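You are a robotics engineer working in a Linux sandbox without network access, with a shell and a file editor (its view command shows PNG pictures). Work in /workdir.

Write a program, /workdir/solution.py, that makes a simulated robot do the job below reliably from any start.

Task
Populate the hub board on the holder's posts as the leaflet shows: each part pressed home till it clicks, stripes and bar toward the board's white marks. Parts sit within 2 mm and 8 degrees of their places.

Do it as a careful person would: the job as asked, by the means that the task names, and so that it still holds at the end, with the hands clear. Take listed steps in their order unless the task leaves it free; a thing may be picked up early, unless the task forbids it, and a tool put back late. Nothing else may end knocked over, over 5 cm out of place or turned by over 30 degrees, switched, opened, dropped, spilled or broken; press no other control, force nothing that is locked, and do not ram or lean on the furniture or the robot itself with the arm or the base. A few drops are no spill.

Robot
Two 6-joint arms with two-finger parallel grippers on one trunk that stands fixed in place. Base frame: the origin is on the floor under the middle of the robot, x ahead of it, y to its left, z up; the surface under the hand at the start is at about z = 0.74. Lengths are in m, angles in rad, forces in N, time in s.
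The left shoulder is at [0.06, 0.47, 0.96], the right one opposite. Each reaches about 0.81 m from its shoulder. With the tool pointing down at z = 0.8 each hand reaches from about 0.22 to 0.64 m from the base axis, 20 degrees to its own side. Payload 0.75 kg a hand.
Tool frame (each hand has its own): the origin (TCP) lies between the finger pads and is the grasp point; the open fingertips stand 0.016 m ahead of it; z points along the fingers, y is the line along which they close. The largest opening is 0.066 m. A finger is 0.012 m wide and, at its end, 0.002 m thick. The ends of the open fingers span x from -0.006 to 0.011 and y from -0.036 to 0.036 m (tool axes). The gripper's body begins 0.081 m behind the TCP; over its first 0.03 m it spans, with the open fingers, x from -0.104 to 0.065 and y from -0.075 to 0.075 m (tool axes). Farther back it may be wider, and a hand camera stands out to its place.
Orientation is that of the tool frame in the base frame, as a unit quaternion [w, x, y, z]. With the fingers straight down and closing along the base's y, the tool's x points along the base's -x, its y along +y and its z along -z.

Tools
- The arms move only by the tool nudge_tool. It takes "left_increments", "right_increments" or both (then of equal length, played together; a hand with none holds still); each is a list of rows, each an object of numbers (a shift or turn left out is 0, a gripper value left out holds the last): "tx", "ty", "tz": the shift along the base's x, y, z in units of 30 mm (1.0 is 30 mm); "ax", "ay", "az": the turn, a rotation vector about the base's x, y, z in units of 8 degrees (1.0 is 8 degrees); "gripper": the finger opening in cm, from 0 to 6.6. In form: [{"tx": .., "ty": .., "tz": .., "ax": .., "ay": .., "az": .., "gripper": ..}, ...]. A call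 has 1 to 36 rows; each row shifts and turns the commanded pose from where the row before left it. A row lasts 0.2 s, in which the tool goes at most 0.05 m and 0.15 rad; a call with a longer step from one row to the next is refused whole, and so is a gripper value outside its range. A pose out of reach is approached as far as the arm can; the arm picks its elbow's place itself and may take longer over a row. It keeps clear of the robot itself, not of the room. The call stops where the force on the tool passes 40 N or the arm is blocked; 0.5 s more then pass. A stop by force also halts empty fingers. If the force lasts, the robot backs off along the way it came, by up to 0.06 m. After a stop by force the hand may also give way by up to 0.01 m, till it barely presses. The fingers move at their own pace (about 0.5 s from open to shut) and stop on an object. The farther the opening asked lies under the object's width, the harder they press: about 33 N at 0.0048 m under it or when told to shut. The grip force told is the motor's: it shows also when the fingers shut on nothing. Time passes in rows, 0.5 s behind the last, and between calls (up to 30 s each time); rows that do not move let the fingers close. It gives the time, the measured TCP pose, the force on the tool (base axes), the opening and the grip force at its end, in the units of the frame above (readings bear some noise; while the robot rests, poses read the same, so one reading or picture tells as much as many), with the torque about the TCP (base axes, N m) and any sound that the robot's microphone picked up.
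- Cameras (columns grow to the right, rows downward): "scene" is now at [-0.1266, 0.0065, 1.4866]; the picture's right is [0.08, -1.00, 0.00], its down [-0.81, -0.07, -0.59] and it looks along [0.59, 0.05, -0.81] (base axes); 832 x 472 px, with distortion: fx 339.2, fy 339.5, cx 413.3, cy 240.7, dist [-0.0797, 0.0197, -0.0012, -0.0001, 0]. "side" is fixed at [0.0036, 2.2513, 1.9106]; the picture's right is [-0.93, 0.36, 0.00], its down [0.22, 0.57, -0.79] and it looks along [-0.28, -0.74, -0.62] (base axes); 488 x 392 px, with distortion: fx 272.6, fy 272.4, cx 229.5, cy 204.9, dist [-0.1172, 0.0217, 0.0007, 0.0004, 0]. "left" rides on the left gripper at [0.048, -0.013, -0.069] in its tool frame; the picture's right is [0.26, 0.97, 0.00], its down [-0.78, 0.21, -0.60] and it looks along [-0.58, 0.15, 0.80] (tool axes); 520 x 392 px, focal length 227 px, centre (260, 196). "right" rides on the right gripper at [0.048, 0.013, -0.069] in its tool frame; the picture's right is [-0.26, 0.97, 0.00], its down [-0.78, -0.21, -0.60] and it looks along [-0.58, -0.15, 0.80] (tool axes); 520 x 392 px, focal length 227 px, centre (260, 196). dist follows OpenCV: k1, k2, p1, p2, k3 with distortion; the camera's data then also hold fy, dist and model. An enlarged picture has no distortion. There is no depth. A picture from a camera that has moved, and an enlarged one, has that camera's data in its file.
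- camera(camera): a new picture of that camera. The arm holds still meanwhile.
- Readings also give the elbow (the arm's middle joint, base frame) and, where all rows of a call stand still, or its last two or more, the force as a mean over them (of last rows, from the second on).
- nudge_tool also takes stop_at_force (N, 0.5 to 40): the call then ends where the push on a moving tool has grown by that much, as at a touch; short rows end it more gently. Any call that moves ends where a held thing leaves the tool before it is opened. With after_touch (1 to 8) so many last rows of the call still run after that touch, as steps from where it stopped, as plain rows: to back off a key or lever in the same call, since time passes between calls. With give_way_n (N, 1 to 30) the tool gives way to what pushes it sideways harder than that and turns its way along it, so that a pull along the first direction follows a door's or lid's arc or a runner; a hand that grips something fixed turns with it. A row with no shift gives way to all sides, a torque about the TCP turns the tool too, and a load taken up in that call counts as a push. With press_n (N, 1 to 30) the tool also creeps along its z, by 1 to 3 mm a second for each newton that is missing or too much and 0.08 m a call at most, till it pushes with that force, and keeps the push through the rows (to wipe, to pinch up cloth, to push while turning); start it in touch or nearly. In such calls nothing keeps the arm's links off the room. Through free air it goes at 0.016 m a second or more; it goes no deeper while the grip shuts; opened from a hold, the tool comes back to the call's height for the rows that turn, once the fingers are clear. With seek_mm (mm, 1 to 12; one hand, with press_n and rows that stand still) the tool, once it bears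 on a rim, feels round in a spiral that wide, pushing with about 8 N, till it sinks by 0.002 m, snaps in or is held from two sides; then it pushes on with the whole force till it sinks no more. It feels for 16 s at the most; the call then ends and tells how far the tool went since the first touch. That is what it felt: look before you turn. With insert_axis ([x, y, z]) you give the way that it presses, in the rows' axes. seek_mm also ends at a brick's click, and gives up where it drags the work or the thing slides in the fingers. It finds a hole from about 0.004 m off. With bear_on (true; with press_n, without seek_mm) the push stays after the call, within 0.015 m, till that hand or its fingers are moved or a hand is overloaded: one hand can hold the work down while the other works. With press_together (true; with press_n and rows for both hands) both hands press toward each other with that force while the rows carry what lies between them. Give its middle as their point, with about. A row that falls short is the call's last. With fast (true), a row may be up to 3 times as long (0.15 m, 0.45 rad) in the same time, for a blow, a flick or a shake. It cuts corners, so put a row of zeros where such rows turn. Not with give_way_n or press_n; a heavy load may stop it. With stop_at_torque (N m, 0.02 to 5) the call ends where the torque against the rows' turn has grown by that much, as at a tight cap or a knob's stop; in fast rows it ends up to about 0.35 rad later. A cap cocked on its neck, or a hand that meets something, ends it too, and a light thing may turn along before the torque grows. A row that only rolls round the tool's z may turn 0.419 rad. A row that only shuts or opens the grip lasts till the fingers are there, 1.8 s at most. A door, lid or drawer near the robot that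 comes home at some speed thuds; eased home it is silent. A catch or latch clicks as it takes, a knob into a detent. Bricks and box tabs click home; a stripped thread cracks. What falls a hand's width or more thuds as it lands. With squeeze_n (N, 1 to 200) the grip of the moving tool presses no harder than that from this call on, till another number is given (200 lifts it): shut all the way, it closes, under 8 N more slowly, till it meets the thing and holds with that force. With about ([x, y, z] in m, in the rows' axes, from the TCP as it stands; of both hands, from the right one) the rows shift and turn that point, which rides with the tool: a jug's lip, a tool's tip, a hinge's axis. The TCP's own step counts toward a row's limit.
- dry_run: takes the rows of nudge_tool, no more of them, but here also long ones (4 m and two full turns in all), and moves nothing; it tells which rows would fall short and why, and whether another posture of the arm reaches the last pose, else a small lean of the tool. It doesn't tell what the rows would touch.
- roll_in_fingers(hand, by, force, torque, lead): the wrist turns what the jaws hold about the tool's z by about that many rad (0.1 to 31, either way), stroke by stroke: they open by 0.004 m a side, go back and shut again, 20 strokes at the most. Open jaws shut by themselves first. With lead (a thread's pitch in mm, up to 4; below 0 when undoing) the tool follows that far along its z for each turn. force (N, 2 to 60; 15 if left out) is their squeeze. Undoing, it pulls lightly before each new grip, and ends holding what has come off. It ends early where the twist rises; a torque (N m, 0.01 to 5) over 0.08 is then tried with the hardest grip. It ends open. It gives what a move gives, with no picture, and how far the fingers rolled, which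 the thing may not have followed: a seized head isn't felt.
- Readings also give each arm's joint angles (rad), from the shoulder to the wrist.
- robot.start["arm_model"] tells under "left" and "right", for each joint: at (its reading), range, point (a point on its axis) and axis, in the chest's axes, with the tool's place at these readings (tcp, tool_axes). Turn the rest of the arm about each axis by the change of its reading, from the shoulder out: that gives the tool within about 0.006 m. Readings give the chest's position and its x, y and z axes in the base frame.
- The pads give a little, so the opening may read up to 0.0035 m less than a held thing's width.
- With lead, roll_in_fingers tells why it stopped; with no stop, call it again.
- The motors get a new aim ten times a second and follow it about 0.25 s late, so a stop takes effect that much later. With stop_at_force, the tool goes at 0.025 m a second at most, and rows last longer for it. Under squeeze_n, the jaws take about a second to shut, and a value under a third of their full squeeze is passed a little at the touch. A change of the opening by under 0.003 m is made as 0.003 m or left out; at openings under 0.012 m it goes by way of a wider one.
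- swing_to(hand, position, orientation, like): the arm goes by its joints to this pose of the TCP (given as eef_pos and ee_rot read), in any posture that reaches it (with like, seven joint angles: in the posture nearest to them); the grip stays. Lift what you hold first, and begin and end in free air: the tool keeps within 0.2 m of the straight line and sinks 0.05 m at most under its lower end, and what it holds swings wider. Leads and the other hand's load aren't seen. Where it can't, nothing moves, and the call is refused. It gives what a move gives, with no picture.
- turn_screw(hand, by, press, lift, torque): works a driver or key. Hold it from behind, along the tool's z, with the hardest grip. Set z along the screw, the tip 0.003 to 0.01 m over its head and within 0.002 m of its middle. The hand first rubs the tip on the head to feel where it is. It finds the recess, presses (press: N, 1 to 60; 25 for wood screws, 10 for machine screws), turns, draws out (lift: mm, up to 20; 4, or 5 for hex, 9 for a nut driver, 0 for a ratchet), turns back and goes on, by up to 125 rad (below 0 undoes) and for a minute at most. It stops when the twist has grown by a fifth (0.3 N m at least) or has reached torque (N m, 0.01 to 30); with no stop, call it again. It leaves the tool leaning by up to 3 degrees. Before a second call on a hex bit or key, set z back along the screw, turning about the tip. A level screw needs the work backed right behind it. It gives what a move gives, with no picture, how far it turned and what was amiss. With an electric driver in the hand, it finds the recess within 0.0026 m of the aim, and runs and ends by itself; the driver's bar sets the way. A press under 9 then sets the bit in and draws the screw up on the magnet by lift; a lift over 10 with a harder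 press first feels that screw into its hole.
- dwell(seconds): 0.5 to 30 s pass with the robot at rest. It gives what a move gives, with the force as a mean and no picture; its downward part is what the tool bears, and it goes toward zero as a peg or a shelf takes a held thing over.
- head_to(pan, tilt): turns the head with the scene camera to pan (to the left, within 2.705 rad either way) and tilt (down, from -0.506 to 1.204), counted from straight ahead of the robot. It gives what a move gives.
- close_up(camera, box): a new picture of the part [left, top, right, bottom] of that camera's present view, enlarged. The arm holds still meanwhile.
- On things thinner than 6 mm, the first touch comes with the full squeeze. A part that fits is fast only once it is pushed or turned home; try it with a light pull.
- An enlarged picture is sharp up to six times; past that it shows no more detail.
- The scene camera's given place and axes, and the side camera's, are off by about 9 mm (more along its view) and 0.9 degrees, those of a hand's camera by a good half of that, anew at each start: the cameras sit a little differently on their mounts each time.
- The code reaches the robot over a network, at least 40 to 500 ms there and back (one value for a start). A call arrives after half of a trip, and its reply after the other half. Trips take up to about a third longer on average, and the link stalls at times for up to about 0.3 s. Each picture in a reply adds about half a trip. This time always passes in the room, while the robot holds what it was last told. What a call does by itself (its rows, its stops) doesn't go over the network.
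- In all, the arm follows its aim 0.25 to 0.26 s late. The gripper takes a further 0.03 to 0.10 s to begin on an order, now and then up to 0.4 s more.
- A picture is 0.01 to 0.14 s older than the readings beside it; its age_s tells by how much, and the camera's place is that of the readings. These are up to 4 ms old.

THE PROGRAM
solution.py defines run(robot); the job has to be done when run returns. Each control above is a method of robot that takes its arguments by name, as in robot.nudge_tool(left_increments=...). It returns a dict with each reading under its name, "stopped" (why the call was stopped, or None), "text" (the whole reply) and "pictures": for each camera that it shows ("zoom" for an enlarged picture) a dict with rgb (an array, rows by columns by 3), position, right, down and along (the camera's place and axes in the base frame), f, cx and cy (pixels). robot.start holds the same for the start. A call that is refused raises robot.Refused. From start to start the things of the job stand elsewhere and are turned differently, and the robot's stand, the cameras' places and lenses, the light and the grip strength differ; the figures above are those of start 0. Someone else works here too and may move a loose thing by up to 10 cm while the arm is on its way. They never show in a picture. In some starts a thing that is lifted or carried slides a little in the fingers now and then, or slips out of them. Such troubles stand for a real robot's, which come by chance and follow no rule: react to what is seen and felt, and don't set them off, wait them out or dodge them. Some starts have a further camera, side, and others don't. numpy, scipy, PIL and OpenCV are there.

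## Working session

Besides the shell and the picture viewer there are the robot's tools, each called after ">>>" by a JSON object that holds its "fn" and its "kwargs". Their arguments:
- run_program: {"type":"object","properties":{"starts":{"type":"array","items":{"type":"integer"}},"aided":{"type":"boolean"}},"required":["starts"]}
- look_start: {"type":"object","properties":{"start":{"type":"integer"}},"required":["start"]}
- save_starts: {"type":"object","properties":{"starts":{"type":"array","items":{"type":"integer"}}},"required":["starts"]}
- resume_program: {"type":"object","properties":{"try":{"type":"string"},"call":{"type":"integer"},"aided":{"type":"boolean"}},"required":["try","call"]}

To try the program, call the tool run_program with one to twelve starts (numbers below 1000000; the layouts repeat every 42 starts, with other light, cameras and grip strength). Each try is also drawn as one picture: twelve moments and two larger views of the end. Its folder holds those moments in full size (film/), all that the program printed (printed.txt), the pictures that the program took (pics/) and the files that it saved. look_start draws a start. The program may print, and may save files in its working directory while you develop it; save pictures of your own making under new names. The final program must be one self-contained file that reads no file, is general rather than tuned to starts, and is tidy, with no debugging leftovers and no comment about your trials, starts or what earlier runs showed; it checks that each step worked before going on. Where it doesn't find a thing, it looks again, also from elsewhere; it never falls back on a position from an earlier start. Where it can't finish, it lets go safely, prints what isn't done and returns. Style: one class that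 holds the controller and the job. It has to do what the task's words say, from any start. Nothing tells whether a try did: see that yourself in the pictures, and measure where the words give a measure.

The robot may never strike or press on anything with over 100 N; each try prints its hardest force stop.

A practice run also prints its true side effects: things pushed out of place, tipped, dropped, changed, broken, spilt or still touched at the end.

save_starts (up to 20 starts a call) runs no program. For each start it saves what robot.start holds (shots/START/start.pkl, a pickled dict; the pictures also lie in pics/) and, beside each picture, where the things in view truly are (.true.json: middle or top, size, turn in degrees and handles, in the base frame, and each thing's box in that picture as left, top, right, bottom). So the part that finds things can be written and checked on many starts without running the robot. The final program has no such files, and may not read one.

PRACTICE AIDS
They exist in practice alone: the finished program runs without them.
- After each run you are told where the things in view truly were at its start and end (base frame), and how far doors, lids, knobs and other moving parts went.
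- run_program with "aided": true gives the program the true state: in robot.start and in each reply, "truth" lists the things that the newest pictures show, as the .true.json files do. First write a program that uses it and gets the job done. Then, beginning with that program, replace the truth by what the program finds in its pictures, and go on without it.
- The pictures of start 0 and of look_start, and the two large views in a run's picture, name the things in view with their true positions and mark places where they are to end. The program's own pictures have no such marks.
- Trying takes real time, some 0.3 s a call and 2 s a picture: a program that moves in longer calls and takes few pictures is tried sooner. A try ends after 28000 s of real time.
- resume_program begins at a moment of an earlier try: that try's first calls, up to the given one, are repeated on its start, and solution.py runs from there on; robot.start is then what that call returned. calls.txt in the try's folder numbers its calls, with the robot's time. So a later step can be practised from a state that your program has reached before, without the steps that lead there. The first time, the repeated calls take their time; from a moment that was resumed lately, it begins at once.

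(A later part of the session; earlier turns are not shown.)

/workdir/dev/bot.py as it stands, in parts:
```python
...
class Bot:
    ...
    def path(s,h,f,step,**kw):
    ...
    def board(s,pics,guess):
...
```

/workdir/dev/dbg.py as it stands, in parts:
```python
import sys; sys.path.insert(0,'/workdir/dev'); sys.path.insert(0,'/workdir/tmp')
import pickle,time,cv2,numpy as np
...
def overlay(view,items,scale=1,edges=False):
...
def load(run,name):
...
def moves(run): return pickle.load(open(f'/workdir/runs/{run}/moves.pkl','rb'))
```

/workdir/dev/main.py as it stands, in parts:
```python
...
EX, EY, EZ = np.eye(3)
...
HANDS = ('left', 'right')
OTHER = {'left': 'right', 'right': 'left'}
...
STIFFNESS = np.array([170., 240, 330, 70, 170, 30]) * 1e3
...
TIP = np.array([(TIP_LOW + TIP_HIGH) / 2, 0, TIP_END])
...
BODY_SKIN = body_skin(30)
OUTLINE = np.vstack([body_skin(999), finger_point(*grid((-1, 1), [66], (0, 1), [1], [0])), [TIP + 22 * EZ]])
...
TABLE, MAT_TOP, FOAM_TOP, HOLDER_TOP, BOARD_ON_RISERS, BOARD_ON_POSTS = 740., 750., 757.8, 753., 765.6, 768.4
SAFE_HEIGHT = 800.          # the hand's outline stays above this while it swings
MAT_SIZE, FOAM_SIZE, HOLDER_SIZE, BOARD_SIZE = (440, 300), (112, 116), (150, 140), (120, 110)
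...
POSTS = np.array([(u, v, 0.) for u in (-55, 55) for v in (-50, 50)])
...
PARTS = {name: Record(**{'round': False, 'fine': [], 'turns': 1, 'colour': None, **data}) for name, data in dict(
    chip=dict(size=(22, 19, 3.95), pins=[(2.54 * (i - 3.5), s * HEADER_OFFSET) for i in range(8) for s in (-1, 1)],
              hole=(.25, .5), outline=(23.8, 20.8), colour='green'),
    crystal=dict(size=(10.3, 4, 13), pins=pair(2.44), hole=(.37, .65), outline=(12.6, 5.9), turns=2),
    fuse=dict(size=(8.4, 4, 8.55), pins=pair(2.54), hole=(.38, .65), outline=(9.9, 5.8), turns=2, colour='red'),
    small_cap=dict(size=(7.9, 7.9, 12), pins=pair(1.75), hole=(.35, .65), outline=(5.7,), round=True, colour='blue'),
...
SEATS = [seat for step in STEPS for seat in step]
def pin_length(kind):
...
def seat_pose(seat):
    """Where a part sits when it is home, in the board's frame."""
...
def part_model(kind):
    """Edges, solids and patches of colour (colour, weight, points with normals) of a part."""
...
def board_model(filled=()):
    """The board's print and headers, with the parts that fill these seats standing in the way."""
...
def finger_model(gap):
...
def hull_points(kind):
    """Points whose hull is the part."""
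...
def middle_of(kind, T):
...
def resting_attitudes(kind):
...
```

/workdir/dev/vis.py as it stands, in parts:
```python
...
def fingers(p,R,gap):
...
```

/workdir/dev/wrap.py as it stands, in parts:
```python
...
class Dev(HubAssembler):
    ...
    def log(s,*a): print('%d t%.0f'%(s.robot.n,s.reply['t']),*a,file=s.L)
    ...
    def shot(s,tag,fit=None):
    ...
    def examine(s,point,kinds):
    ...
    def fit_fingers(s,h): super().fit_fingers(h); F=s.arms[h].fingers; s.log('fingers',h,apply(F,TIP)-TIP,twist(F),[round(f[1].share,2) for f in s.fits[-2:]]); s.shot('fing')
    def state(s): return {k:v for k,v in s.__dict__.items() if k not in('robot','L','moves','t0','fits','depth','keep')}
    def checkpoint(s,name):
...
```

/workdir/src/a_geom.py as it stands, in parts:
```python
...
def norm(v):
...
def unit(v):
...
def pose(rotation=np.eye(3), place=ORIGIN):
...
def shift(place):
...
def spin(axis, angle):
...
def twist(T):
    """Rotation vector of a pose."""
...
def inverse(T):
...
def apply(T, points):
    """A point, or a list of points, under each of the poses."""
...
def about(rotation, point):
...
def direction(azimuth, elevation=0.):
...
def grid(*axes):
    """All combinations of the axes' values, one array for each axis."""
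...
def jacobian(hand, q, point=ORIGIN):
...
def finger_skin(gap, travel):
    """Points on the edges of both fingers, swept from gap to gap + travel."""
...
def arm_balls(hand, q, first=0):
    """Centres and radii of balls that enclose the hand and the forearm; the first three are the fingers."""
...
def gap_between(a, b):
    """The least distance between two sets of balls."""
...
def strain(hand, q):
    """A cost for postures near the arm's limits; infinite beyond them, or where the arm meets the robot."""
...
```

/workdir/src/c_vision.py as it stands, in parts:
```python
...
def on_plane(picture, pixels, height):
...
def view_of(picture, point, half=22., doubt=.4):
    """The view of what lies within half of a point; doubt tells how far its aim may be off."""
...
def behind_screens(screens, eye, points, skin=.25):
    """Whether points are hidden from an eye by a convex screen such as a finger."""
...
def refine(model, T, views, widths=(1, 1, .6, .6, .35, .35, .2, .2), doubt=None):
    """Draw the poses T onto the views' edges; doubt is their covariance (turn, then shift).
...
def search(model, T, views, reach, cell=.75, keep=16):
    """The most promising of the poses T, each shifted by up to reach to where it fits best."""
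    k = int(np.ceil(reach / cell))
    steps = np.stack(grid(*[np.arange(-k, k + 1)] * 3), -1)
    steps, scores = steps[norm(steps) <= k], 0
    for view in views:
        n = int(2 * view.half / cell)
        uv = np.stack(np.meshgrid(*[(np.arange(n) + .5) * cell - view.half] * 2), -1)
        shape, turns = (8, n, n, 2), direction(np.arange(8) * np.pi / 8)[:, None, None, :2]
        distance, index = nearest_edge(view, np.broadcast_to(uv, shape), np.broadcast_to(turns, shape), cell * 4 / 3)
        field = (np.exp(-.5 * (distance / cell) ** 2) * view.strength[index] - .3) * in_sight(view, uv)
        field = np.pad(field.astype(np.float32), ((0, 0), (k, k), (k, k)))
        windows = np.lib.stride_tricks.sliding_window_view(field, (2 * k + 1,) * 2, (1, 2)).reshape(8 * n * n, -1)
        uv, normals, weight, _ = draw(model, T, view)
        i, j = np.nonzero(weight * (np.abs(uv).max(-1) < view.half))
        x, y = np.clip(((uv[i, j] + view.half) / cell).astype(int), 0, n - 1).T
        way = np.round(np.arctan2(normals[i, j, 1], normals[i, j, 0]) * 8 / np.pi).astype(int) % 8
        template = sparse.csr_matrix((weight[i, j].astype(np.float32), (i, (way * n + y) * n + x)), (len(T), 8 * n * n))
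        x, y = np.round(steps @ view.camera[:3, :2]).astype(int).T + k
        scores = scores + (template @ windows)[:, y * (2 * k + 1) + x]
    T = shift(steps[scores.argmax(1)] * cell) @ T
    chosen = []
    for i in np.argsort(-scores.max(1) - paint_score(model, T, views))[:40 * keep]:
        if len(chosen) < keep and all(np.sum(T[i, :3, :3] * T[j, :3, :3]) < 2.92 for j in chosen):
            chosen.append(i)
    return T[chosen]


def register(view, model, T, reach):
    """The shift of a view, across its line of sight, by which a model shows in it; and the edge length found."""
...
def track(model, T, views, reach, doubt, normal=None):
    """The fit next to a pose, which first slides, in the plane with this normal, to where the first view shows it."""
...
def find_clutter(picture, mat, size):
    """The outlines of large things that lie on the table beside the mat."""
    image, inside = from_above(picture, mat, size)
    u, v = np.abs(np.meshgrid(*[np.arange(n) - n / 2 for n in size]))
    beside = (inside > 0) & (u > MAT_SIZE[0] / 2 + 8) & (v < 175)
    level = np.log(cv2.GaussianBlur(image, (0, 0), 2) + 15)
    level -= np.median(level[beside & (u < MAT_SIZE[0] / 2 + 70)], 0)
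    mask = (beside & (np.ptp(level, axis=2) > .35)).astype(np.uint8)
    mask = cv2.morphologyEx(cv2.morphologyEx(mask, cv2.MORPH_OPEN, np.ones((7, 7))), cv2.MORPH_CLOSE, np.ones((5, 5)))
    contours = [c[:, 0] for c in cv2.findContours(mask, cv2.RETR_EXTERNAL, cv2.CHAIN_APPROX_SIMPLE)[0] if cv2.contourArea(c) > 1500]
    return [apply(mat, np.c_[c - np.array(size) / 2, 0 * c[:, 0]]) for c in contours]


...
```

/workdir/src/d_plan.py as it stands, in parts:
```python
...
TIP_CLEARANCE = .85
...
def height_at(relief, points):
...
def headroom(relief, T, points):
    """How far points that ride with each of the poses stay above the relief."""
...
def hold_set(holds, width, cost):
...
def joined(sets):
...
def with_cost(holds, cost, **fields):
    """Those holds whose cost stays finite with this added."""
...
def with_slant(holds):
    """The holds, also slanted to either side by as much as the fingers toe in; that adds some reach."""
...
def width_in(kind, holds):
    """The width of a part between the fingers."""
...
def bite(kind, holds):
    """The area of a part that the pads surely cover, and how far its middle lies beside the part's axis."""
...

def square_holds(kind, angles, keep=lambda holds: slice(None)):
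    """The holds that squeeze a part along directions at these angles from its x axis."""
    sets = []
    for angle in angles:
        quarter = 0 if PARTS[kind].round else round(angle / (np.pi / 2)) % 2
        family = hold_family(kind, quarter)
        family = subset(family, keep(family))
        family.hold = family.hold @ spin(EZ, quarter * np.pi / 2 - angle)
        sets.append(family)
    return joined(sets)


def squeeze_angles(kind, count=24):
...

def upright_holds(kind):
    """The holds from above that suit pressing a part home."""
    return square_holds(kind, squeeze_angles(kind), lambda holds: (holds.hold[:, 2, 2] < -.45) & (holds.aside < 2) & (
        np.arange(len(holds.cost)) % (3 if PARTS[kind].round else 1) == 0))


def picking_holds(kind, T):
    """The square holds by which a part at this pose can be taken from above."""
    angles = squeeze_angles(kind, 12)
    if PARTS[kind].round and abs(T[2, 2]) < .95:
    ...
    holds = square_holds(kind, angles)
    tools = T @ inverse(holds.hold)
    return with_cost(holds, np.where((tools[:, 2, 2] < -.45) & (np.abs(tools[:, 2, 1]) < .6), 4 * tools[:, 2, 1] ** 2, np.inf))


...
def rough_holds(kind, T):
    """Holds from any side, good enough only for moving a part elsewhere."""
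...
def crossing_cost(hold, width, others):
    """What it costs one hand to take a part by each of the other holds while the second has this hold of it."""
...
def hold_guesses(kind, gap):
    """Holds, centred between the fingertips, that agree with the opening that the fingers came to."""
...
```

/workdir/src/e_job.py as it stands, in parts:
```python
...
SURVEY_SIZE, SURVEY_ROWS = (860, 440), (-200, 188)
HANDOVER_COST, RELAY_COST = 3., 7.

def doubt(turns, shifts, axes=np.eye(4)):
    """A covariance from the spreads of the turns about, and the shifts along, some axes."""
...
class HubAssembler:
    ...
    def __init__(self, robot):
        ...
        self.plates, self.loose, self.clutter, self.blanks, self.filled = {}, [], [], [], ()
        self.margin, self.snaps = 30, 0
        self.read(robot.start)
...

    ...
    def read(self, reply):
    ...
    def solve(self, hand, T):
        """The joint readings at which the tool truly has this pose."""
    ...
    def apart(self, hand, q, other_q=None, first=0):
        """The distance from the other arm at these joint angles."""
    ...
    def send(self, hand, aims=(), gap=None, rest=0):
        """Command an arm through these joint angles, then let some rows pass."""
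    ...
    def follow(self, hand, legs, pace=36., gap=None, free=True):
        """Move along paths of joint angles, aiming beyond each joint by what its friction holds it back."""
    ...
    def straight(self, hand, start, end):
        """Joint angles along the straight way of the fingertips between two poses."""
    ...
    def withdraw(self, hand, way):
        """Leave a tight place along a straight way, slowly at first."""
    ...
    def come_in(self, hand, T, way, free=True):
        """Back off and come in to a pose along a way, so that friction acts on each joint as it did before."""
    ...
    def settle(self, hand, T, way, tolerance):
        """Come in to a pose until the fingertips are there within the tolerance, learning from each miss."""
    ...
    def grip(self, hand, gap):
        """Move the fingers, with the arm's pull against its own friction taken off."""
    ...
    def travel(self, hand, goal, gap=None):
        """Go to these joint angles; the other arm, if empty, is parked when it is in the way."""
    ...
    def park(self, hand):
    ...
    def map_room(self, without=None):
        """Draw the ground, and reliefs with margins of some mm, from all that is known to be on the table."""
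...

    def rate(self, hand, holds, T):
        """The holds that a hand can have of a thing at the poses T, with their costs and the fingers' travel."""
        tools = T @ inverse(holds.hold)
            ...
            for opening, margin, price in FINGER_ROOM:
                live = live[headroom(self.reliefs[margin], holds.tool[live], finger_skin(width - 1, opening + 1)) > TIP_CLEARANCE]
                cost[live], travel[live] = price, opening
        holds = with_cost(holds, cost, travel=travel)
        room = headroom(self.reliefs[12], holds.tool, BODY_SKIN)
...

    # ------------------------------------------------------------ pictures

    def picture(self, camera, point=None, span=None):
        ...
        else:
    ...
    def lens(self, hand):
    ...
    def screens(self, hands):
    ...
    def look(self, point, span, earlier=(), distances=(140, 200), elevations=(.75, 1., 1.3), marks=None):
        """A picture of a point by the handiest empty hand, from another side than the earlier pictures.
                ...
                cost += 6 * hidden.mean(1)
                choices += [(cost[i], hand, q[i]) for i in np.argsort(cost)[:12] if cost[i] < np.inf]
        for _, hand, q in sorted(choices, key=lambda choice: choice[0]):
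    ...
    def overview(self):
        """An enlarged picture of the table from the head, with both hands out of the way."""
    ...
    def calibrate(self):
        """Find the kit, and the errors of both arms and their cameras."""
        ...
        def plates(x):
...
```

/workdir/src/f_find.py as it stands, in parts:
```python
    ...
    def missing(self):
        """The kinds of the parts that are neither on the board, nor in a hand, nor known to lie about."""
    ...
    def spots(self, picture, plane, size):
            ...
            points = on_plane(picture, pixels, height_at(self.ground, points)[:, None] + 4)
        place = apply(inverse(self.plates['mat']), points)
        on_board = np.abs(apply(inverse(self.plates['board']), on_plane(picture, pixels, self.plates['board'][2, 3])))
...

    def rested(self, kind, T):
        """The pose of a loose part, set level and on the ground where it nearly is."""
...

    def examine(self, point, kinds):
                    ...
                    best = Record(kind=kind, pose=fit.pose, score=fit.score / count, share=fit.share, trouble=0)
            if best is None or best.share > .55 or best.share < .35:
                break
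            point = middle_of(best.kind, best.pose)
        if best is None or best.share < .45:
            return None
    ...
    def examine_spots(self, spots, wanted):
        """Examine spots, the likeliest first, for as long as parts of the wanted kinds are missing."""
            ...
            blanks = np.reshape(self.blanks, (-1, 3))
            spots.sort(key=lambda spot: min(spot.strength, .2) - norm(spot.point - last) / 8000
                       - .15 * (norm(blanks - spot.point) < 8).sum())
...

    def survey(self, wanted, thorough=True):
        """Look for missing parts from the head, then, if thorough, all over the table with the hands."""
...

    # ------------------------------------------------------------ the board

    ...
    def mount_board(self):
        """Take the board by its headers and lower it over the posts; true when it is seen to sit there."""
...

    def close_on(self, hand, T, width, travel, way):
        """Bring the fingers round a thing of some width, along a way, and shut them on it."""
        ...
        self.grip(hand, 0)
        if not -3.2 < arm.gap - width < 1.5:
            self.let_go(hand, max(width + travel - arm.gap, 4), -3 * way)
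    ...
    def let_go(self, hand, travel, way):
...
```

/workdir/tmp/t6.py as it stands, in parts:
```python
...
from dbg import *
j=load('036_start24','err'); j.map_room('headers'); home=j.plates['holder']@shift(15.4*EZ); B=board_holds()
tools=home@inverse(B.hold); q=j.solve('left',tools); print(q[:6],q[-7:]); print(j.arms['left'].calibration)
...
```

```bash
cd /workdir && python - <<'E'
def sub(f,a,b):
    s=open(f).read(); assert s.count(a)==1,(f,a,s.count(a)); open(f,'w').write(s.replace(a,b))
sub('src/c_vision.py',"    steps, scores = steps[norm(steps) <= k], 0\n","    steps = steps[norm(steps) <= k]\n    scores = -.1 * norm(steps).astype(np.float32)\n")
sub('src/c_vision.py',"(v < 175)","(v < 215)")
sub('src/d_plan.py','''def upright_holds(kind):
    """The holds from above that suit pressing a part home."""
    return square_holds(kind, squeeze_angles(kind), lambda holds: (holds.hold[:, 2, 2] < -.45) & (holds.aside < 2) & (
        np.arange(len(holds.cost)) % (3 if PARTS[kind].round else 1) == 0))
''','''def pressing_cost(holds):
    """What it costs that a part is held at a slant, or beside its axis, when it is pressed home."""
    return np.where(holds.hold[:, 2, 2] < -.4, (holds.aside / 2.2) ** 2, np.inf)


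@lru_cache(None)
def upright_holds(kind):
    """The holds from above that suit pressing a part home."""
    holds = square_holds(kind, squeeze_angles(kind), lambda holds: (pressing_cost(holds) < 1) & (
        np.arange(len(holds.cost)) % (3 if PARTS[kind].round else 1) == 0))
    return with_slant(holds) if kind == 'chip' else holds
''')
sub('src/d_plan.py','''    return with_cost(holds, np.where((tools[:, 2, 2] < -.45) & (np.abs(tools[:, 2, 1]) < .6), 4 * tools[:, 2, 1] ** 2, np.inf))
''','''    holds = with_cost(holds, np.where((tools[:, 2, 2] < -.45) & (np.abs(tools[:, 2, 1]) < .6), 4 * tools[:, 2, 1] ** 2, np.inf))
    return with_slant(holds) if kind == 'chip' else holds
''')
sub('src/d_plan.py','''def square_holds(''','''def one_hold(kind, hold):
    area, aside = bite(kind, hold[None])
    return with_cost(hold_set(hold[None], width_in(kind, hold), 0.), 20 / (area + 2), aside=aside)


def square_holds(''')
f='src/e_job.py'
sub(f,'''    def rate(self, hand, holds, T):
        """The holds that a hand can have of a thing at the poses T, with their costs and the fingers' travel."""''','''    def rate(self, hand, holds, T, clearance=TIP_CLEARANCE):
        """The holds that a hand can have of a thing at the poses T, with their costs and the fingers' travel."""''')
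sub(f,'''                live = live[headroom(self.reliefs[margin], holds.tool[live], finger_skin(width - 1, opening + 1)) > TIP_CLEARANCE]
                cost[live], travel[live] = price, opening
''','''                room = headroom(self.reliefs[margin], holds.tool[live], finger_skin(width - 1, opening + 1)) - clearance
                live, room = live[room > 0], room[room > 0]
                cost[live], travel[live] = price + np.maximum(1 - room / 1.3, 0), opening
''')
sub(f,"self.margin, self.snaps = 30, 0","self.margin, self.snaps, self.setbacks = 30, 0, 0")
sub(f,'''    # ------------------------------------------------------------ pictures
''','''    def cheapest(self, cost, count=1, variety=0.):
        """Indices of the lowest costs; chance has a say for variety, and more so after setbacks."""
        order = np.argsort(cost + self.random.random(len(cost)) * (variety + .7 * min(self.setbacks, 5)))[:count]
        return order[cost[order] < np.inf]

    # ------------------------------------------------------------ pictures
''')
sub(f,"for i in np.argsort(cost)[:12] if cost[i] < np.inf]","for i in self.cheapest(cost, 12)]")
f='src/f_find.py'
a=open(f).read(); i=a.index("        place = apply(inverse(self.plates['mat']), points)"); k=a.index("    def rested")
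a=a[:i]+'''        depth, board = apply(inverse(self.plates['mat']), points)[:, 1], self.plates['board']
        on_board = np.abs(apply(inverse(board), on_plane(picture, pixels, board[2, 3])))
        posts = np.vstack([apply(self.plates['holder'], POSTS + z * EZ) for z in (0, 12)]), np.full(8, 11)
        rays = np.linspace(points, eye + .2 * (points - eye), 80, axis=1), np.zeros(80)
        hiding = [posts] + [arm_balls(hand, self.arms[hand].q) for hand in HANDS if not picture.screens]
        keep = ((depth > SURVEY_ROWS[0]) & (depth < SURVEY_ROWS[1]) & ~behind_screens(picture.screens, eye, points, -6)
                & (on_board[:, :2] > np.array(BOARD_SIZE) / 2 + 3).any(1) & (height_at(self.reliefs[12], points) < TABLE + 60)
                & np.all([gap_between(rays, balls) > 0 for balls in hiding], 0))
        ledge = np.ptp(height_at(self.ground, points[:, None] + 7 * direction(np.arange(8) * np.pi / 4)), axis=1) > 1
        strength = odd[row, column] - .08 * ledge
        return [Record(point=point, strength=value) for point, value in zip(points[keep], strength[keep])]

'''+a[k:]
a=a.replace("min(spot.strength, .2) - norm(spot.point - last) / 8000","min(spot.strength, .25) - norm(spot.point - last) / 8000")
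i=a.index("    def survey("); k=a.index("    # ------------------------------------------------------------ the board")
a=a[:i]+'''    def survey(self, wanted, faintest):
        """Look from the head for missing parts of the wanted kinds."""
        picture, mat = self.overview(), self.plates['mat']
        self.clutter = find_clutter(picture, mat, (1100, 440))
        self.map_room()
        spots = self.spots(picture, mat @ shift(4 * EZ), SURVEY_SIZE)
        self.examine_spots([spot for spot in spots if spot.strength > faintest], wanted)

    def comb(self, wanted):
        """Look all over the table with the hands for missing parts of the wanted kinds."""
        for v, u in product((165, -135, -35, 65), range(-330, 331, 110)):
            if self.missing().keys() & wanted:
                place = self.plates['mat'] @ shift([u, v, 4])
                picture = self.look(place[:3, 3], 170, distances=(210, 250), elevations=(1., 1.3))
                self.examine_spots([spot for spot in self.spots(picture, place, (170, 170)) if spot.strength > .12], wanted)

'''+a[k:]
a=a.replace("best.share > .55 or best.share < .35","best.share > .56 or best.share < .38").replace("best.share < .45","best.share < .5")
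open(f,'w').write(a)
E
cat > src/g_parts.py <<'E'

    def views_of_hold(self, hand, watched=None):
        """Views of a held part from the hand's own camera and from the other's, the latter lined up on the fingers."""
        arm = self.arms[hand]
        point = middle_of(arm.part.kind, self.tool(hand) @ arm.part.hold)
        pictures = [self.picture(hand, point, 46)]
        if watched:
            watched.screens = self.screens(HANDS)
            offset, found = register(view_of(watched, point, 25), finger_model(arm.gap), self.tool(hand), 3)
            watched.camera = shift(-offset * (found > 4)) @ watched.camera
            pictures.append(watched)
        return [view_of(picture, point, 25, aim) for picture, aim in zip(pictures, (.1, .5))]

    def fit_hold(self, hand, views):
        """Find how a part sits in a hand; true if the views show that clearly."""
        arm, tool = self.arms[hand], self.tool(hand)
        kind, hold = arm.part.kind, arm.part.hold
        model, spread = part_model(kind), doubt([.06, .2, .06], [2, .4, 2], tool)
        pivots, rolls = grid(np.arange(-.72, .73, .08), np.arange(-.6, .7, .3) if PARTS[kind].round else [0.])
        near = about(spin(EY, pivots), TIP - 3 * EZ) @ hold @ spin(EZ, rolls)
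        spread[:3, :3] += .2 ** 2 * PARTS[kind].round * np.outer(*[(tool @ hold)[:3, 2]] * 2)
        for guesses, reach in ((near, 4), (hold_guesses(kind, arm.gap), 9)):
            T = np.concatenate([[tool @ hold], search(model, tool @ guesses, views, reach, keep=9)])
            fits = refine(model, T, views, doubt=spread)
            fit = max(fits, key=lambda fit: fit.score - 4 * norm(twist(inverse(tool @ hold) @ fit.pose))
                      - norm(middle_of(kind, fit.pose) - middle_of(kind, tool @ hold)))
            if fit.share > .42:
                arm.part.hold = inverse(tool) @ fit.pose
                return True
        return False

    def check_hold(self, hand):
        """Measure a hand's hold, with the other hand's help if need be; true if that succeeds."""
        arm = self.arms[hand]
        if self.fit_hold(hand, self.views_of_hold(hand)):
            return True
        for _ in range(2):
            if self.fit_hold(hand, self.views_of_hold(hand, self.watch(hand))):
                return True
            self.setbacks += 1
        return False

    def watch(self, hand, marks=()):
        """A picture, by the other hand, of the part that this one holds and of some further places."""
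        arm = self.arms[hand]
        kind, T = arm.part.kind, self.tool(hand) @ arm.part.hold
        pins = np.array([(x, y, -3.) for x, y in PARTS[kind].pins])[[0, 1, -2, -1]]
        marks = np.vstack([apply(T, np.vstack([pins, np.outer((.2, .5, .8), PARTS[kind].size[2] * EZ)])), *marks])
        return self.look(middle_of(kind, T), 46, [self.lens(hand)], (135, 170, 210), (.3, .5, .75), marks)

    # ------------------------------------------------------------ planning

    def seat_poses(self, seat):
        return [self.plates['board'] @ seat_pose(seat) @ spin(EZ, i * np.pi) for i in range(PARTS[seat[0]].turns)]

    def rate_at_seat(self, hand, holds, seat, clearance=TIP_CLEARANCE):
        """The holds by which a hand can press a part home, with the way round that it then sits."""
        holds = with_cost(holds, pressing_cost(holds), index=np.arange(len(holds.cost)))
        return joined([self.rate(hand, with_cost(holds, 0., way_round=np.full(len(holds.cost), i)), T, clearance)
                       for i, T in enumerate(self.seat_poses(seat))])

    def takers(self, seat):
        """For each hand, a varied choice of the holds by which it can press a part home."""
        rated = {hand: self.rate_at_seat(hand, upright_holds(seat[0]), seat) for hand in HANDS}
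        return {hand: subset(holds, self.cheapest(holds.cost, 700, 4.)) for hand, holds in rated.items()}

    def plan_pick(self, part, seat, takers):
        """The cheapest way to bring a loose part to a seat: its cost, and the hand and the hold to begin with."""
        self.map_room(part)
        plans = [Record(cost=np.inf)]
        for hand in HANDS:
            picks = self.rate(hand, picking_holds(part.kind, part.pose), part.pose)
            cost, direct = picks.cost + RELAY_COST, self.rate_at_seat(hand, picks, seat)
            np.minimum.at(cost, direct.index, direct.cost)
            for i in self.cheapest(picks.cost, 24, 3.) if len(takers[OTHER[hand]].cost) else ():
                if picks.cost[i] + HANDOVER_COST < cost.min():
                    onward = takers[OTHER[hand]].cost + crossing_cost(picks.hold[i], picks.width[i], takers[OTHER[hand]])
                    cost[i] = min(cost[i], picks.cost[i] + HANDOVER_COST + np.sort(onward)[:3].mean())
            plans += [Record(cost=cost[i], hand=hand, part=part, pick=subset(picks, i), rough=False) for i in self.cheapest(cost)]
        for hand in HANDS if min(plan.cost for plan in plans) > RELAY_COST + 6 else ():
            picks = self.rate(hand, rough_holds(part.kind, part.pose), part.pose)
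            plans += [Record(cost=picks.cost[i] + RELAY_COST, hand=hand, part=part, pick=subset(picks, i), rough=True)
                      for i in self.cheapest(picks.cost)]
        self.map_room()
        return min(plans, key=lambda plan: plan.cost)

    def plan_meeting(self, giver, offers):
        """Where the part is best handed over, and by which of the holds on offer the other hand takes it; or None."""
        taker, part = OTHER[giver], self.arms[giver].part
        x, y, z = grid(self.plates['mat'][0, 3] - np.array([110, 70]), (-45, 0, 45), (795, 820, 850, 880))
        T = pose(Rotation.random(9000, self.random).as_matrix(), np.c_[x, y, z][self.random.integers(len(x), size=9000)])

        def posture(hand, tools):
            q = self.solve(hand, tools)
            cost = strain(hand, q)
            live = cost < np.inf
            room = headroom(self.reliefs[12], tools[live], np.vstack([BODY_SKIN, OUTLINE]))
            cost[live] += np.where(room > 8, .15 * np.abs(q[live] - self.arms[hand].q).max(1), np.inf)
            return q, cost
        q, cost = posture(giver, T @ inverse(part.hold))
        live, plans = cost < 3, []
        T, q, cost = T[live], q[live], cost[live] + (T[live, 2, 3] - 795) / 50
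        for offer in (subset(offers, i) for i in self.cheapest(offers.cost, 14, 1.)):
            (near, near_cost), (far, far_cost) = (posture(taker, T @ inverse(offer.hold) @ shift(-back * EZ)) for back in (0, STANDOFF))
            total = offer.cost + cost + (near_cost + far_cost) / 2
            total[(self.apart(taker, near, q, 3) < 3) | (self.apart(taker, far, q) < 14) | (np.abs(near - far).max(1) > .6)] = np.inf
            plans += [Record(cost=total[i], offer=offer, q=q[i]) for i in self.cheapest(total)]
        return min(plans, key=lambda plan: plan.cost, default=None)

    def free_places(self):
        """A few level, open places in front of the holder, the best first."""
        mat = self.plates['mat']
        u, v = grid(np.arange(-200, 201, 8), np.arange(-135, 1, 8))
        places = apply(mat, np.c_[u, v, 0 * u])
        places[:, 2] = height_at(self.ground, places)
        radii = np.array([9, 13, 18, 24, 30])
        around = places[:, None, None] + radii[:, None, None] * direction(np.arange(18) * np.pi / 9)
        rise = height_at(self.reliefs[3], around) - places[:, 2, None, None]
        room = np.cumprod((rise < .5).all(2), 1).sum(1) * (height_at(self.ground, around[:, :2]) > places[:, 2, None, None] - .5).all((1, 2))
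        cost = np.where((room > 1) & (height_at(self.reliefs[12], places) < places[:, 2] + .5), -room, np.inf)
        return [places[i] for y in (-70, 0, 70) for i in self.cheapest(cost + norm(places[:, :2] - (370, y)) / 50)]

    # ------------------------------------------------------------ handling the parts

    def pick_up(self, plan):
        """Take a loose part, after a last look at it from the hand that comes for it."""
        hand, part, pick, arm = plan.hand, plan.part, plan.pick, self.arms[plan.hand]
        up = unit(EZ - pick.tool[:3, 1] * pick.tool[2, 1])
        self.travel(hand, self.solve(hand, shift(35 * up) @ pick.tool), pick.width + 18)
        point, part.trouble = middle_of(part.kind, part.pose), part.trouble + 1
        fit = track(part_model(part.kind), part.pose, [view_of(self.picture(hand, point, 50), point, 25, .05)], 5,
                    doubt([.03, .03, .06], [2.5, 2.5, .15]), EZ)
        self.loose = [other for other in self.loose if other is not part]
        self.map_room()
        if fit.share < .45:
            raise RuntimeError(f'a {part.kind} is not where it was')
        T = shift(middle_of(part.kind, fit.pose) - point) @ about(spin(EZ, twist(fit.pose @ inverse(part.pose))[2]), point) @ pick.tool
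        T[2, 3] = pick.tool[2, 3]
        self.close_on(hand, T, pick.width, pick.travel, -12 * up, 6 if plan.rough else 2.2)
        hold = inverse(self.tool(hand)) @ fit.pose
        hold[1, 3] -= apply(hold, PARTS[part.kind].size[2] / 2 * EZ)[1] * (not plan.rough)
        arm.part = Record(kind=part.kind, hold=hold, known=False)
        self.withdraw(hand, 38 * EZ)
        arm.part.known = not plan.rough and self.check_hold(hand)

    def put_down(self, hand, seat):
        """Lay the held part at an open place, turned so that it is easy to bring to its seat from there."""
        part, takers, plans = self.arms[hand].part, self.takers(seat), []
        attitudes = resting_attitudes(part.kind)
        attitudes = attitudes[np.abs(attitudes[:, 2, 2]) > .5] if part.kind == 'chip' else attitudes[attitudes[:, 2, 2] < .5]
        lowest = apply(attitudes, hull_points(part.kind))[..., 2].min(1)
        for place, drop in product(self.free_places(), (.5, 2.5, 6.)):
            T = shift(place - middle_of(part.kind, attitudes) * [1, 1, 0] - np.outer(lowest, EZ)) @ attitudes
            holds = with_cost(subset(one_hold(part.kind, part.hold), np.zeros(len(T), int)), drop, pose=T)
            holds = self.rate(hand, holds, shift(drop * EZ) @ T)
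            plans += [subset(holds, i) for i in self.cheapest(holds.cost, 6, 3.)]
        if not plans:
            raise RuntimeError(f'there is no room to put a {part.kind} down')
        plans = sorted(plans, key=lambda plan: plan.cost)[:18]
        plan = min(plans, key=lambda plan: plan.cost + self.plan_pick(Record(kind=part.kind, pose=plan.pose), seat, takers).cost)
        self.travel(hand, self.solve(hand, shift(30 * EZ) @ plan.tool))
        self.settle(hand, shift(7 * EZ) @ plan.tool, -8 * EZ, 1.5)
        self.come_in(hand, plan.tool, -8 * EZ)
        self.let_go(hand, plan.travel, 35 * EZ)
        found = self.examine(middle_of(part.kind, plan.pose), [part.kind])
        self.loose += [found] if found else []
        self.map_room()

    def hand_over(self, giver, meeting):
        """Let the other hand take the held part by a hold that suits its seat."""
        taker, part, offer = OTHER[giver], self.arms[giver].part, meeting.offer
        if self.apart(giver, meeting.q) < 50:
            self.park(taker)
        self.travel(giver, meeting.q)
        self.grip(giver, 0)
        goal = self.tool(giver) @ part.hold @ inverse(offer.hold)
        self.travel(taker, self.solve(taker, goal @ shift(-STANDOFF * EZ)), offer.width + 16)
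        self.follow(taker, [self.straight(taker, self.tool(taker), goal @ shift(-28 * EZ))], 12.)
        self.grip(taker, offer.width + 16)
        picture = self.picture(taker, middle_of(part.kind, self.tool(giver) @ part.hold), 46)
        seen_from = picture.camera
        part.known = self.fit_hold(giver, self.views_of_hold(giver, picture))
        T = self.tool(giver) @ part.hold
        takers = subset(meeting.takers, norm(twist(inverse(goal) @ T @ inverse(meeting.takers.hold))) < .45)
        cost = takers.cost + crossing_cost(part.hold, self.arms[giver].gap + 1, takers)
        cost += 3 * norm(twist(inverse(goal) @ T @ inverse(takers.hold))) + strain(taker, self.solve(taker, T @ inverse(takers.hold)))
        if not part.known or cost.min(initial=np.inf) == np.inf:
            self.withdraw(taker, -40 * goal[:3, 2])
            raise RuntimeError(f'a {part.kind} cannot be handed over as it is held')
        offer, T = subset(takers, cost.argmin()), seen_from @ inverse(picture.camera) @ T
        goal = T @ inverse(offer.hold)
        self.close_on(taker, goal, offer.width, 7, 11 * goal[:3, 2])
        self.arms[taker].part = Record(kind=part.kind, hold=inverse(self.tool(taker)) @ T, known=False)
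        self.arms[taker].part.hold[1, 3] = offer.hold[1, 3]
        self.let_go(giver, 6, -STANDOFF * self.tool(giver)[:3, 2])
        self.arms[taker].part.known = self.check_hold(taker)

    # ------------------------------------------------------------ seating a part

    def measure_at_seat(self, hand, seat):
        """Measure the board and the held part in the same two views."""
        model = board_model(self.filled)
        holes = apply(self.seat_poses(seat)[0], np.array([(x, y, 1.) for x, y in PARTS[seat[0]].pins[:2]]))
        self.grip(hand, 0)
        views = self.views_of_hold(hand, self.watch(hand, holes))
        fit = track(model, self.plates['board'], views, 4, doubt([.002, .002, .02], [3, 3, .8]), EZ)
        if fit.share < .3:
            raise RuntimeError('the board is not where it was')
        self.plates['board'] = fit.pose
        for view in views:
            view.camera, view.doubt = shift(-register(view, model, fit.pose, 1.)[0]) @ view.camera, .08
        if not self.fit_hold(hand, views):
            raise RuntimeError(f'the held {seat[0]} is not made out')

    def feel_in(self, hand, home, wander):
        """Tap the pins on the board, correcting each tap by the last, until they drop into their holes."""
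        arm = self.arms[hand]
        length = pin_length(arm.part.kind)
        for _ in range(8):
            aside = np.r_[self.random.normal(0, wander, 2), 0]
            self.come_in(hand, shift(aside + (length - TAP_DEPTH) * EZ) @ home @ inverse(arm.part.hold), -(TAP_DEPTH + 4) * EZ, False)
            error = apply(self.tool(hand) @ arm.part.hold, -length * EZ) - home[:3, 3]
            if error[2] < -1.6:
                return
            arm.bias = arm.bias - np.r_[(error - aside)[:2] * (.8 if norm(error[:2]) > 2 else .5), error[2] > .6]

    def press(self, hand, point, way):
        """Press straight down with a point of the tool, step by step, till there is a snap or it has sunk by way."""
        arm, snaps = self.arms[hand], self.snaps
        q, start = arm.q, apply(self.tool(hand), point)
        give = -jacobian(hand, q + arm.calibration[:6], point)[2] / STIFFNESS
        for force in range(8, 52, 3):
            self.send(hand, [q + force * give], rest=1)
            moved = apply(self.tool(hand), point) - start
            if self.snaps > snaps or norm(arm.force) > 36 or moved[2] < -way or norm(moved[:2]) > 2.5:
                return

    def insert(self, hand, seat, option):
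        """Bring the held part over its seat, feel it into its holes and press it home; true if it snapped in."""
        arm, snaps, length = self.arms[hand], self.snaps, pin_length(seat[0])
        self.travel(hand, self.solve(hand, shift(28 * EZ) @ option.tool))
        self.settle(hand, shift((length + 3.5) * EZ) @ option.tool, -7 * EZ, 1.8)
        for attempt in range(6):
            self.measure_at_seat(hand, seat)
            home = self.seat_poses(seat)[option.way_round]
            offset = inverse(home) @ self.tool(hand) @ arm.part.hold
            tips = apply(offset, -length * EZ)
            if tips[2] < -1.2 and norm(tips[:2]) < 1:
                self.press(hand, arm.part.hold[:3, 3], offset[2, 3] + 1)
                break
            options = self.rate_at_seat(hand, one_hold(seat[0], arm.part.hold), seat, -.3)
            if option.way_round not in options.way_round or attempt == 5:
                raise RuntimeError(f'a {seat[0]} does not go into its holes')
            self.feel_in(hand, home, .08 * attempt + .01)
            if self.snaps > snaps:
                break
        self.let_go(hand, option.travel, 32 * EZ)
        return self.snaps > snaps

    def advance(self, seat):
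        """Take the next step toward filling a seat; true once it is filled."""
        kind, takers = seat[0], self.takers(seat)
        hand = next((hand for hand in HANDS if self.arms[hand].part is not None), None)
        if hand is None:
            if not any(part.kind == kind for part in self.loose):
                self.survey({kind}, .07)
                self.comb({kind})
            plans = [self.plan_pick(part, seat, takers) for part in self.loose if part.kind == kind]
            plan = min(plans, key=lambda plan: plan.cost, default=Record(cost=np.inf))
            if plan.cost == np.inf:
                raise RuntimeError(f'no {kind} is within reach')
            self.pick_up(plan)
            return False
        part = self.arms[hand].part
        if part.known and part.kind == kind:
            options = self.rate_at_seat(hand, one_hold(kind, part.hold), seat, .2)
            takers = self.rate_at_seat(OTHER[hand], upright_holds(kind), seat)
            offers = with_cost(takers, crossing_cost(part.hold, self.arms[hand].gap + 1, takers))
            if options.cost.min(initial=np.inf) < min(offers.cost.min(initial=np.inf) + HANDOVER_COST, RELAY_COST) + 3:
                return self.insert(hand, seat, subset(options, options.cost.argmin()))
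            meeting = self.plan_meeting(hand, offers)
            if meeting:
                meeting.takers = takers
                self.hand_over(hand, meeting)
                return False
        self.put_down(hand, seat)
        return False

    def recover(self):
        """After a setback, free the hands and find out what they still hold."""
        self.setbacks += 1
        for hand, arm in self.arms.items():
            if arm.part is not None and arm.gap < 1.5:
                arm.part = None
            if self.lowest(hand, arm.q) < SAFE_HEIGHT - 25:
                self.withdraw(hand, 30 * EZ)
E
python - <<'E'
def sub(f,a,b):
    s=open(f).read(); assert s.count(a)==1,(f,a,s.count(a)); open(f,'w').write(s.replace(a,b))
import os; os.chdir('/workdir')
sub('src/e_job.py',"HANDOVER_COST, RELAY_COST = 3., 7.","HANDOVER_COST, RELAY_COST = 3., 10.\nSTANDOFF, TAP_DEPTH = 60., 4.5")
sub('src/f_find.py',"def close_on(self, hand, T, width, travel, way):","def close_on(self, hand, T, width, travel, way, tolerance=2.2):")
sub('src/f_find.py',"if not -3.2 < arm.gap - width < 1.5:","if arm.gap < 1.5 or abs(arm.gap + 1 - width) > tolerance:")
sub('dev/wrap.py',"    def state(s)",'''    def fit_hold(s,hand,views):
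        p=s.arms[hand].part; h0=p.hold.copy(); n=len(s.fits); r=super().fit_hold(hand,views); f=s.fits[-1][1]
        s.log('  hold',hand[0],p.kind,r,'views',len(views),'share %.2f len %.0f'%(f.share,f.length),'d',middle_of(p.kind,p.hold)-middle_of(p.kind,h0),'rot',twist(p.hold@inverse(h0)),'mid',middle_of(p.kind,p.hold),'gap %.1f'%s.arms[hand].gap,'bite',np.ravel(bite(p.kind,p.hold[None])))
        cv2.imwrite('f%04d_hold.jpg'%s.robot.n,np.hstack([np.vstack([v.image[...,::-1],overlay(v,[(part_model(p.kind),s.tool(hand)@p.hold if r else f.pose),(finger_model(s.arms[hand].gap),s.tool(hand))]+[(board_model(s.filled),s.plates['board'])]*(v.doubt==.08))]) for v in views])); return r
    def pick_up(s,plan):
        k=plan.pick; s.log('PICK',plan.hand,plan.part.kind,middle_of(plan.part.kind,plan.part.pose).round(),'cost %.1f own %.1f'%(plan.cost,k.cost),'rough'*plan.rough,'tilt %.0f'%np.degrees(np.arccos(-k.tool[2,2])),'hz %.2f'%k.hold[2,2],'w',k.width,k.travel,'bite',np.ravel(bite(plan.part.kind,k.hold[None])))
        super().pick_up(plan)
    def close_on(s,hand,T,width,*a):
        if s.fits: s.log('  last fit %.2f'%s.fits[-1][1].share); s.shot('close')
        try: super().close_on(hand,T,width,*a)
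        finally: s.log('  closed gap %.1f for %.1f'%(s.arms[hand].gap,width),'err',apply(inverse(T)@s.tool(hand),TIP)-TIP,twist(inverse(T)@s.tool(hand)))
    def put_down(s,hand,seat): s.log('PUT',hand); super().put_down(hand,seat)
    def hand_over(s,g,m): s.log('HANDOVER from',g,'cost %.1f offer %.1f'%(m.cost,m.offer.cost),'at',s.tool(g,m.q)[:3,3].round(),'w',m.offer.width); super().hand_over(g,m)
    def insert(s,hand,seat,o):
        s.log('INSERT',hand,seat,'cost %.1f tilt %.0f q3 %.2f'%(o.cost,np.degrees(np.arccos(-o.tool[2,2])),s.solve(hand,o.tool)[2]),'travel',o.travel); r=super().insert(hand,seat,o); s.log('  inserted',r); return r
    def measure_at_seat(s,hand,seat):
        b=s.plates['board']; s.fits=[]
        try: super().measure_at_seat(hand,seat)
        finally:
            D=inverse(b)@s.plates['board']; O=min((inverse(T)@s.tool(hand)@s.arms[hand].part.hold for T in s.seat_poses(seat)),key=lambda D:norm(twist(D)))
            s.log('  board d',D[:3,3],twist(D)*1e3,'share',s.fits and round(s.fits[0][1].share,2),'| tips',apply(O,-pin_length(seat[0])*EZ),'rot',twist(O))
    def feel_in(s,hand,home,w):
        n=len(s.moves); p=s.arms[hand].part
        try: super().feel_in(hand,home,w)
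        finally: s.log('  feel',' '.join('%.1f,%.1f,%.1f/%.0f/%.0fN'%(*(apply(m['tool']@p.hold,-pin_length(p.kind)*EZ)-home[:3,3]),1e3*twist(inverse(home)@m['tool']@p.hold)[2],m['F'][2]) for m in s.moves[n:]))
    def press(s,hand,point,way):
        n=len(s.moves); a=apply(s.tool(hand),point)
        try: super().press(hand,point,way)
        finally: s.log('  press way %.1f'%way,' '.join('%.1f,%.1f,%.1f/%.0fN'%(*(apply(m['tool'],point)-a),m['F'][2]) for m in s.moves[n:]))
    def state(s)''')
E
./build.sh; cat > solution.py <<'E'
import sys; sys.path.insert(0,'/workdir/dev')
from wrap import *
def run(robot):
    j=Dev(robot)
    try:
        j.calibrate(); j.checkpoint('cal')
        j.survey(set(PARTS),.17); j.log(j.missing()); j.checkpoint('survey')
        for i in range(3):
            if j.mount_board(): break
        else: return
        if j.missing(): j.survey(set(PARTS),.07); j.log(j.missing())
        j.checkpoint('board')
        for seat in SEATS[:3]:
            for i in range(6):
                try:
                    if j.advance(seat): j.filled+=(seat,); j.map_room(); j.setbacks=0; break
                except RuntimeError as e: j.log('TROUBLE',e); j.recover()
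                finally: j.checkpoint(seat[0])
            else: break
    except Exception: j.log(traceback.format_exc()); j.checkpoint('err')
E
cat > tmp/t8.py <<'E'
import sys; sys.path.insert(0,'/workdir/dev')
from dbg import *
for run in ('036_start24','036_start7','036_start31'):
    j=load(run,'survey'); j.setbacks=0; j.plates['board']=j.plates['holder']@shift(15.4*EZ); j.map_room()
    print(run,[p.round() for p in j.free_places()])
    for part in j.loose:
        i=[s[0] for s in SEATS].index(part.kind); seat=SEATS[i]; j.filled=tuple(SEATS[:i]); j.map_room(); t=time.time(); tk=j.takers(seat); p=j.plan_pick(part,seat,tk); t1=time.time()-t
        out='%-10s %s cost %.1f'%(part.kind,middle_of(part.kind,part.pose).round(),p.cost)
        if p.cost<np.inf:
            out+=' %s own %.1f %s'%(p.hand,p.pick.cost,'rough'*p.rough); H=p.pick.hold; o=j.rate_at_seat(p.hand,one_hold(part.kind,H),seat); out+=' direct %.1f'%o.cost.min(initial=99)
            j.arms[p.hand].part=Record(kind=part.kind,hold=H); t=time.time(); T=j.rate_at_seat(OTHER[p.hand],upright_holds(part.kind),seat); of=with_cost(T,crossing_cost(H,p.pick.width,T)); m=j.plan_meeting(p.hand,of); j.arms[p.hand].part=None
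            out+=' offers %d %.1f meet %s'%(len(of.cost),of.cost.min(initial=99),m and ('%.1f'%m.cost,j.tool(p.hand,m.q)[:3,3].round()))+' %.1fs %.1fs'%(t1,time.time()-t)
        print(out)
E
python tmp/t8.py
```

```text
036_start24 [array([387., -53., 750.]), array([394.,  43., 750.]), array([394.,  43., 750.])]
jack       [533. -94. 755.] cost 4.3 right own 0.6  direct 4.1 offers 0 99.0 meet None 0.5s 0.0s
crystal    [614.   4. 752.] cost inf
small_cap  [420.  73. 754.] cost 11.5 left own 1.5  direct 99.0 offers 0 99.0 meet None 0.2s 0.0s
usb        [349.  54. 753.] cost 5.9 right own 1.8  direct 99.0 offers 397 0.9 meet ('1.6', array([378., -12., 805.])) 1.5s 0.7s
usb        [329.  16. 745.] cost 13.4 left own 3.4  direct 99.0 offers 0 99.0 meet None 1.0s 0.1s
fuse       [331. -28. 742.] cost 13.6 right own 3.6  direct 99.0 offers 0 99.0 meet None 0.7s 0.1s
small_cap  [354. -33. 754.] cost 9.4 right own 2.5  direct 99.0 offers 62 3.8 meet ('4.5', array([383., -57., 801.])) 0.8s 0.7s
fuse       [349. -86. 752.] cost 12.0 right own 2.0  direct 99.0 offers 0 99.0 meet None 0.6s 0.1s
coil       [ 383. -117.  756.] cost 13.6 right own 3.6 rough direct 99.0 offers 0 99.0 meet None 0.2s 0.1s
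chip       [ 376. -155.  754.] cost 10.9 right own 0.9  direct 99.0 offers 0 99.0 meet None 0.5s 0.0s
fuse       [ 379. -205.  752.] cost 12.1 right own 2.1  direct 99.0 offers 0 99.0 meet None 0.5s 0.1s
small_cap  [ 340. -246.  744.] cost 9.3 right own 2.5  direct 99.0 offers 57 3.6 meet ('4.0', array([385., -56., 802.])) 0.7s 0.7s
usb        [ 548. -257.  743.] cost 5.4 right own 1.2  direct 99.0 offers 297 1.1 meet ('1.6', array([423., -55., 806.])) 0.8s 0.7s
usb        [ 609. -131.  753.] cost 15.4 right own 5.4 rough direct 99.0 offers 34 3.5 meet ('4.1', array([425., -53., 807.])) 0.3s 0.7s
host       [385.   0. 755.] cost 6.8 right own 0.5  direct 99.0 offers 35 3.0 meet ('3.8', array([370.,  -6., 805.])) 0.4s 0.7s
small_cap  [325. 152. 748.] cost 9.0 right own 3.3  direct 99.0 offers 95 2.6 meet ('3.3', array([374.,  35., 799.])) 1.2s 0.7s
fuse       [418. 189. 761.] cost 1.1 left own 0.9  direct 0.9 offers 0 99.0 meet None 0.2s 0.0s
large_cap  [647. 202. 746.] cost 15.6 left own 5.6 rough direct 99.0 offers 0 99.0 meet None 0.2s 0.0s
036_start7 [array([367., -73., 750.]), array([367.,   7., 758.]), array([367.,  71., 758.])]
small_cap  [ 357. -147.  754.] cost 11.5 right own 1.5  direct 99.0 offers 0 99.0 meet None 0.5s 0.1s
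small_cap  [ 322. -145.  754.] cost 6.4 right own 5.8  direct 3.6 offers 0 99.0 meet None 0.6s 0.0s
fuse       [ 296. -115.  752.] cost 11.2 right own 3.3  direct 99.0 offers 24 4.7 meet ('5.1', array([356.,  43., 805.])) 0.7s 0.7s
small_cap  [ 338. -108.  754.] cost 11.5 right own 1.5  direct 99.0 offers 0 99.0 meet None 0.5s 0.1s
fuse       [330. -66. 752.] cost 12.0 right own 2.0  direct 99.0 offers 0 99.0 meet None 0.7s 0.1s
jack       [565. -71. 755.] cost 14.2 right own 4.2 rough direct 99.0 offers 0 99.0 meet None 0.3s 0.0s
large_cap  [ 584. -116.  756.] cost 13.7 right own 3.7 rough direct 99.0 offers 1 9.2 meet ('10.4', array([341.,  39., 824.])) 0.2s 0.1s
usb        [ 484. -252.  753.] cost 5.5 right own 1.1  direct 99.0 offers 174 1.4 meet ('2.0', array([319., -51., 805.])) 0.7s 0.7s
coil       [ 439. -256.  760.] cost 0.7 right own 0.7  direct 0.7 offers 0 99.0 meet None 0.4s 0.0s
chip       [ 323. -231.  754.] cost 3.5 right own 2.0  direct 2.9 offers 0 99.0 meet None 0.2s 0.0s
usb        [ 300. -356.  743.] cost 6.5 right own 2.0  direct 99.0 offers 235 1.4 meet ('2.0', array([365.,  -4., 811.])) 0.6s 0.7s
small_cap  [ 318. -381.  744.] cost 11.7 right own 1.7  direct 99.0 offers 0 99.0 meet None 0.5s 0.1s
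fuse       [ 483. -378.  742.] cost 12.5 right own 2.5  direct 99.0 offers 0 99.0 meet None 0.6s 0.1s
host       [271.  45. 746.] cost 11.8 left own 6.1  direct 6.6 offers 0 99.0 meet None 0.1s 0.1s
fuse       [409. 121. 744.] cost 14.4 left own 4.4 rough direct 99.0 offers 0 99.0 meet None 0.4s 0.1s
usb        [437.  89. 753.] cost 5.2 left own 1.3  direct 99.0 offers 487 0.8 meet ('1.4', array([372.,  11., 805.])) 0.6s 0.8s
036_start31 [array([419., -67., 758.]), array([364.,  13., 750.]), array([356., 110., 750.])]
host       [529.  -7. 755.] cost 6.1 right own 1.5  direct 99.0 offers 37 1.4 meet ('1.9', array([425., -61., 802.])) 0.2s 0.7s
chip       [519. -42. 755.] cost 11.4 right own 1.4  direct 99.0 offers 0 99.0 meet None 0.2s 0.0s
fuse       [635. 144. 754.] cost 7.0 left own 4.9  direct 4.4 offers 0 99.0 meet None 0.1s 0.0s
large_cap  [435. 178. 756.] cost 13.6 left own 3.6 rough direct 99.0 offers 0 99.0 meet None 0.2s 0.0s
usb        [414. 155. 753.] cost 10.7 left own 0.7  direct 99.0 offers 0 99.0 meet None 0.1s 0.0s
small_cap  [390. 173. 754.] cost 12.2 left own 2.2  direct 99.0 offers 0 99.0 meet None 0.1s 0.0s
small_cap  [352. 167. 754.] cost 11.5 left own 1.5  direct 99.0 offers 0 99.0 meet None 0.1s 0.0s
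jack       [382.  75. 755.] cost 10.3 left own 0.3  direct 99.0 offers 0 99.0 meet None 0.1s 0.0s
fuse       [391.  44. 752.] cost 12.0 left own 2.0  direct 99.0 offers 0 99.0 meet None 0.3s 0.0s
small_cap  [432.  99. 754.] cost 11.5 left own 1.5  direct 99.0 offers 0 99.0 meet None 0.1s 0.0s
crystal    [493. 231. 752.] cost 13.9 left own 3.9  direct 99.0 offers 0 99.0 meet None 0.1s 0.0s
fuse       [331. 211. 742.] cost 16.7 left own 6.7 rough direct 99.0 offers 0 99.0 meet None 0.4s 0.0s
usb        [347. -39. 753.] cost 5.2 right own 0.7  direct 99.0 offers 224 1.5 meet ('1.8', array([425., -11., 805.])) 0.7s 0.7s
coil       [377. -75. 756.] cost 10.6 right own 0.6  direct 99.0 offers 0 99.0 meet None 0.5s 0.1s
usb        [ 414. -124.  753.] cost 5.0 right own 1.5  direct 99.0 offers 793 0.5 meet ('1.0', array([389., -57., 801.])) 0.7s 0.7s
fuse       [ 332. -130.  742.] cost 10.1 right own 4.2  direct 99.0 offers 387 2.8 meet ('3.2', array([390., -58., 798.])) 0.6s 0.8s
small_cap  [ 554. -136.  744.] cost 17.0 right own 7.0 rough direct 99.0 offers 0 99.0 meet None 0.2s 0.1s
```

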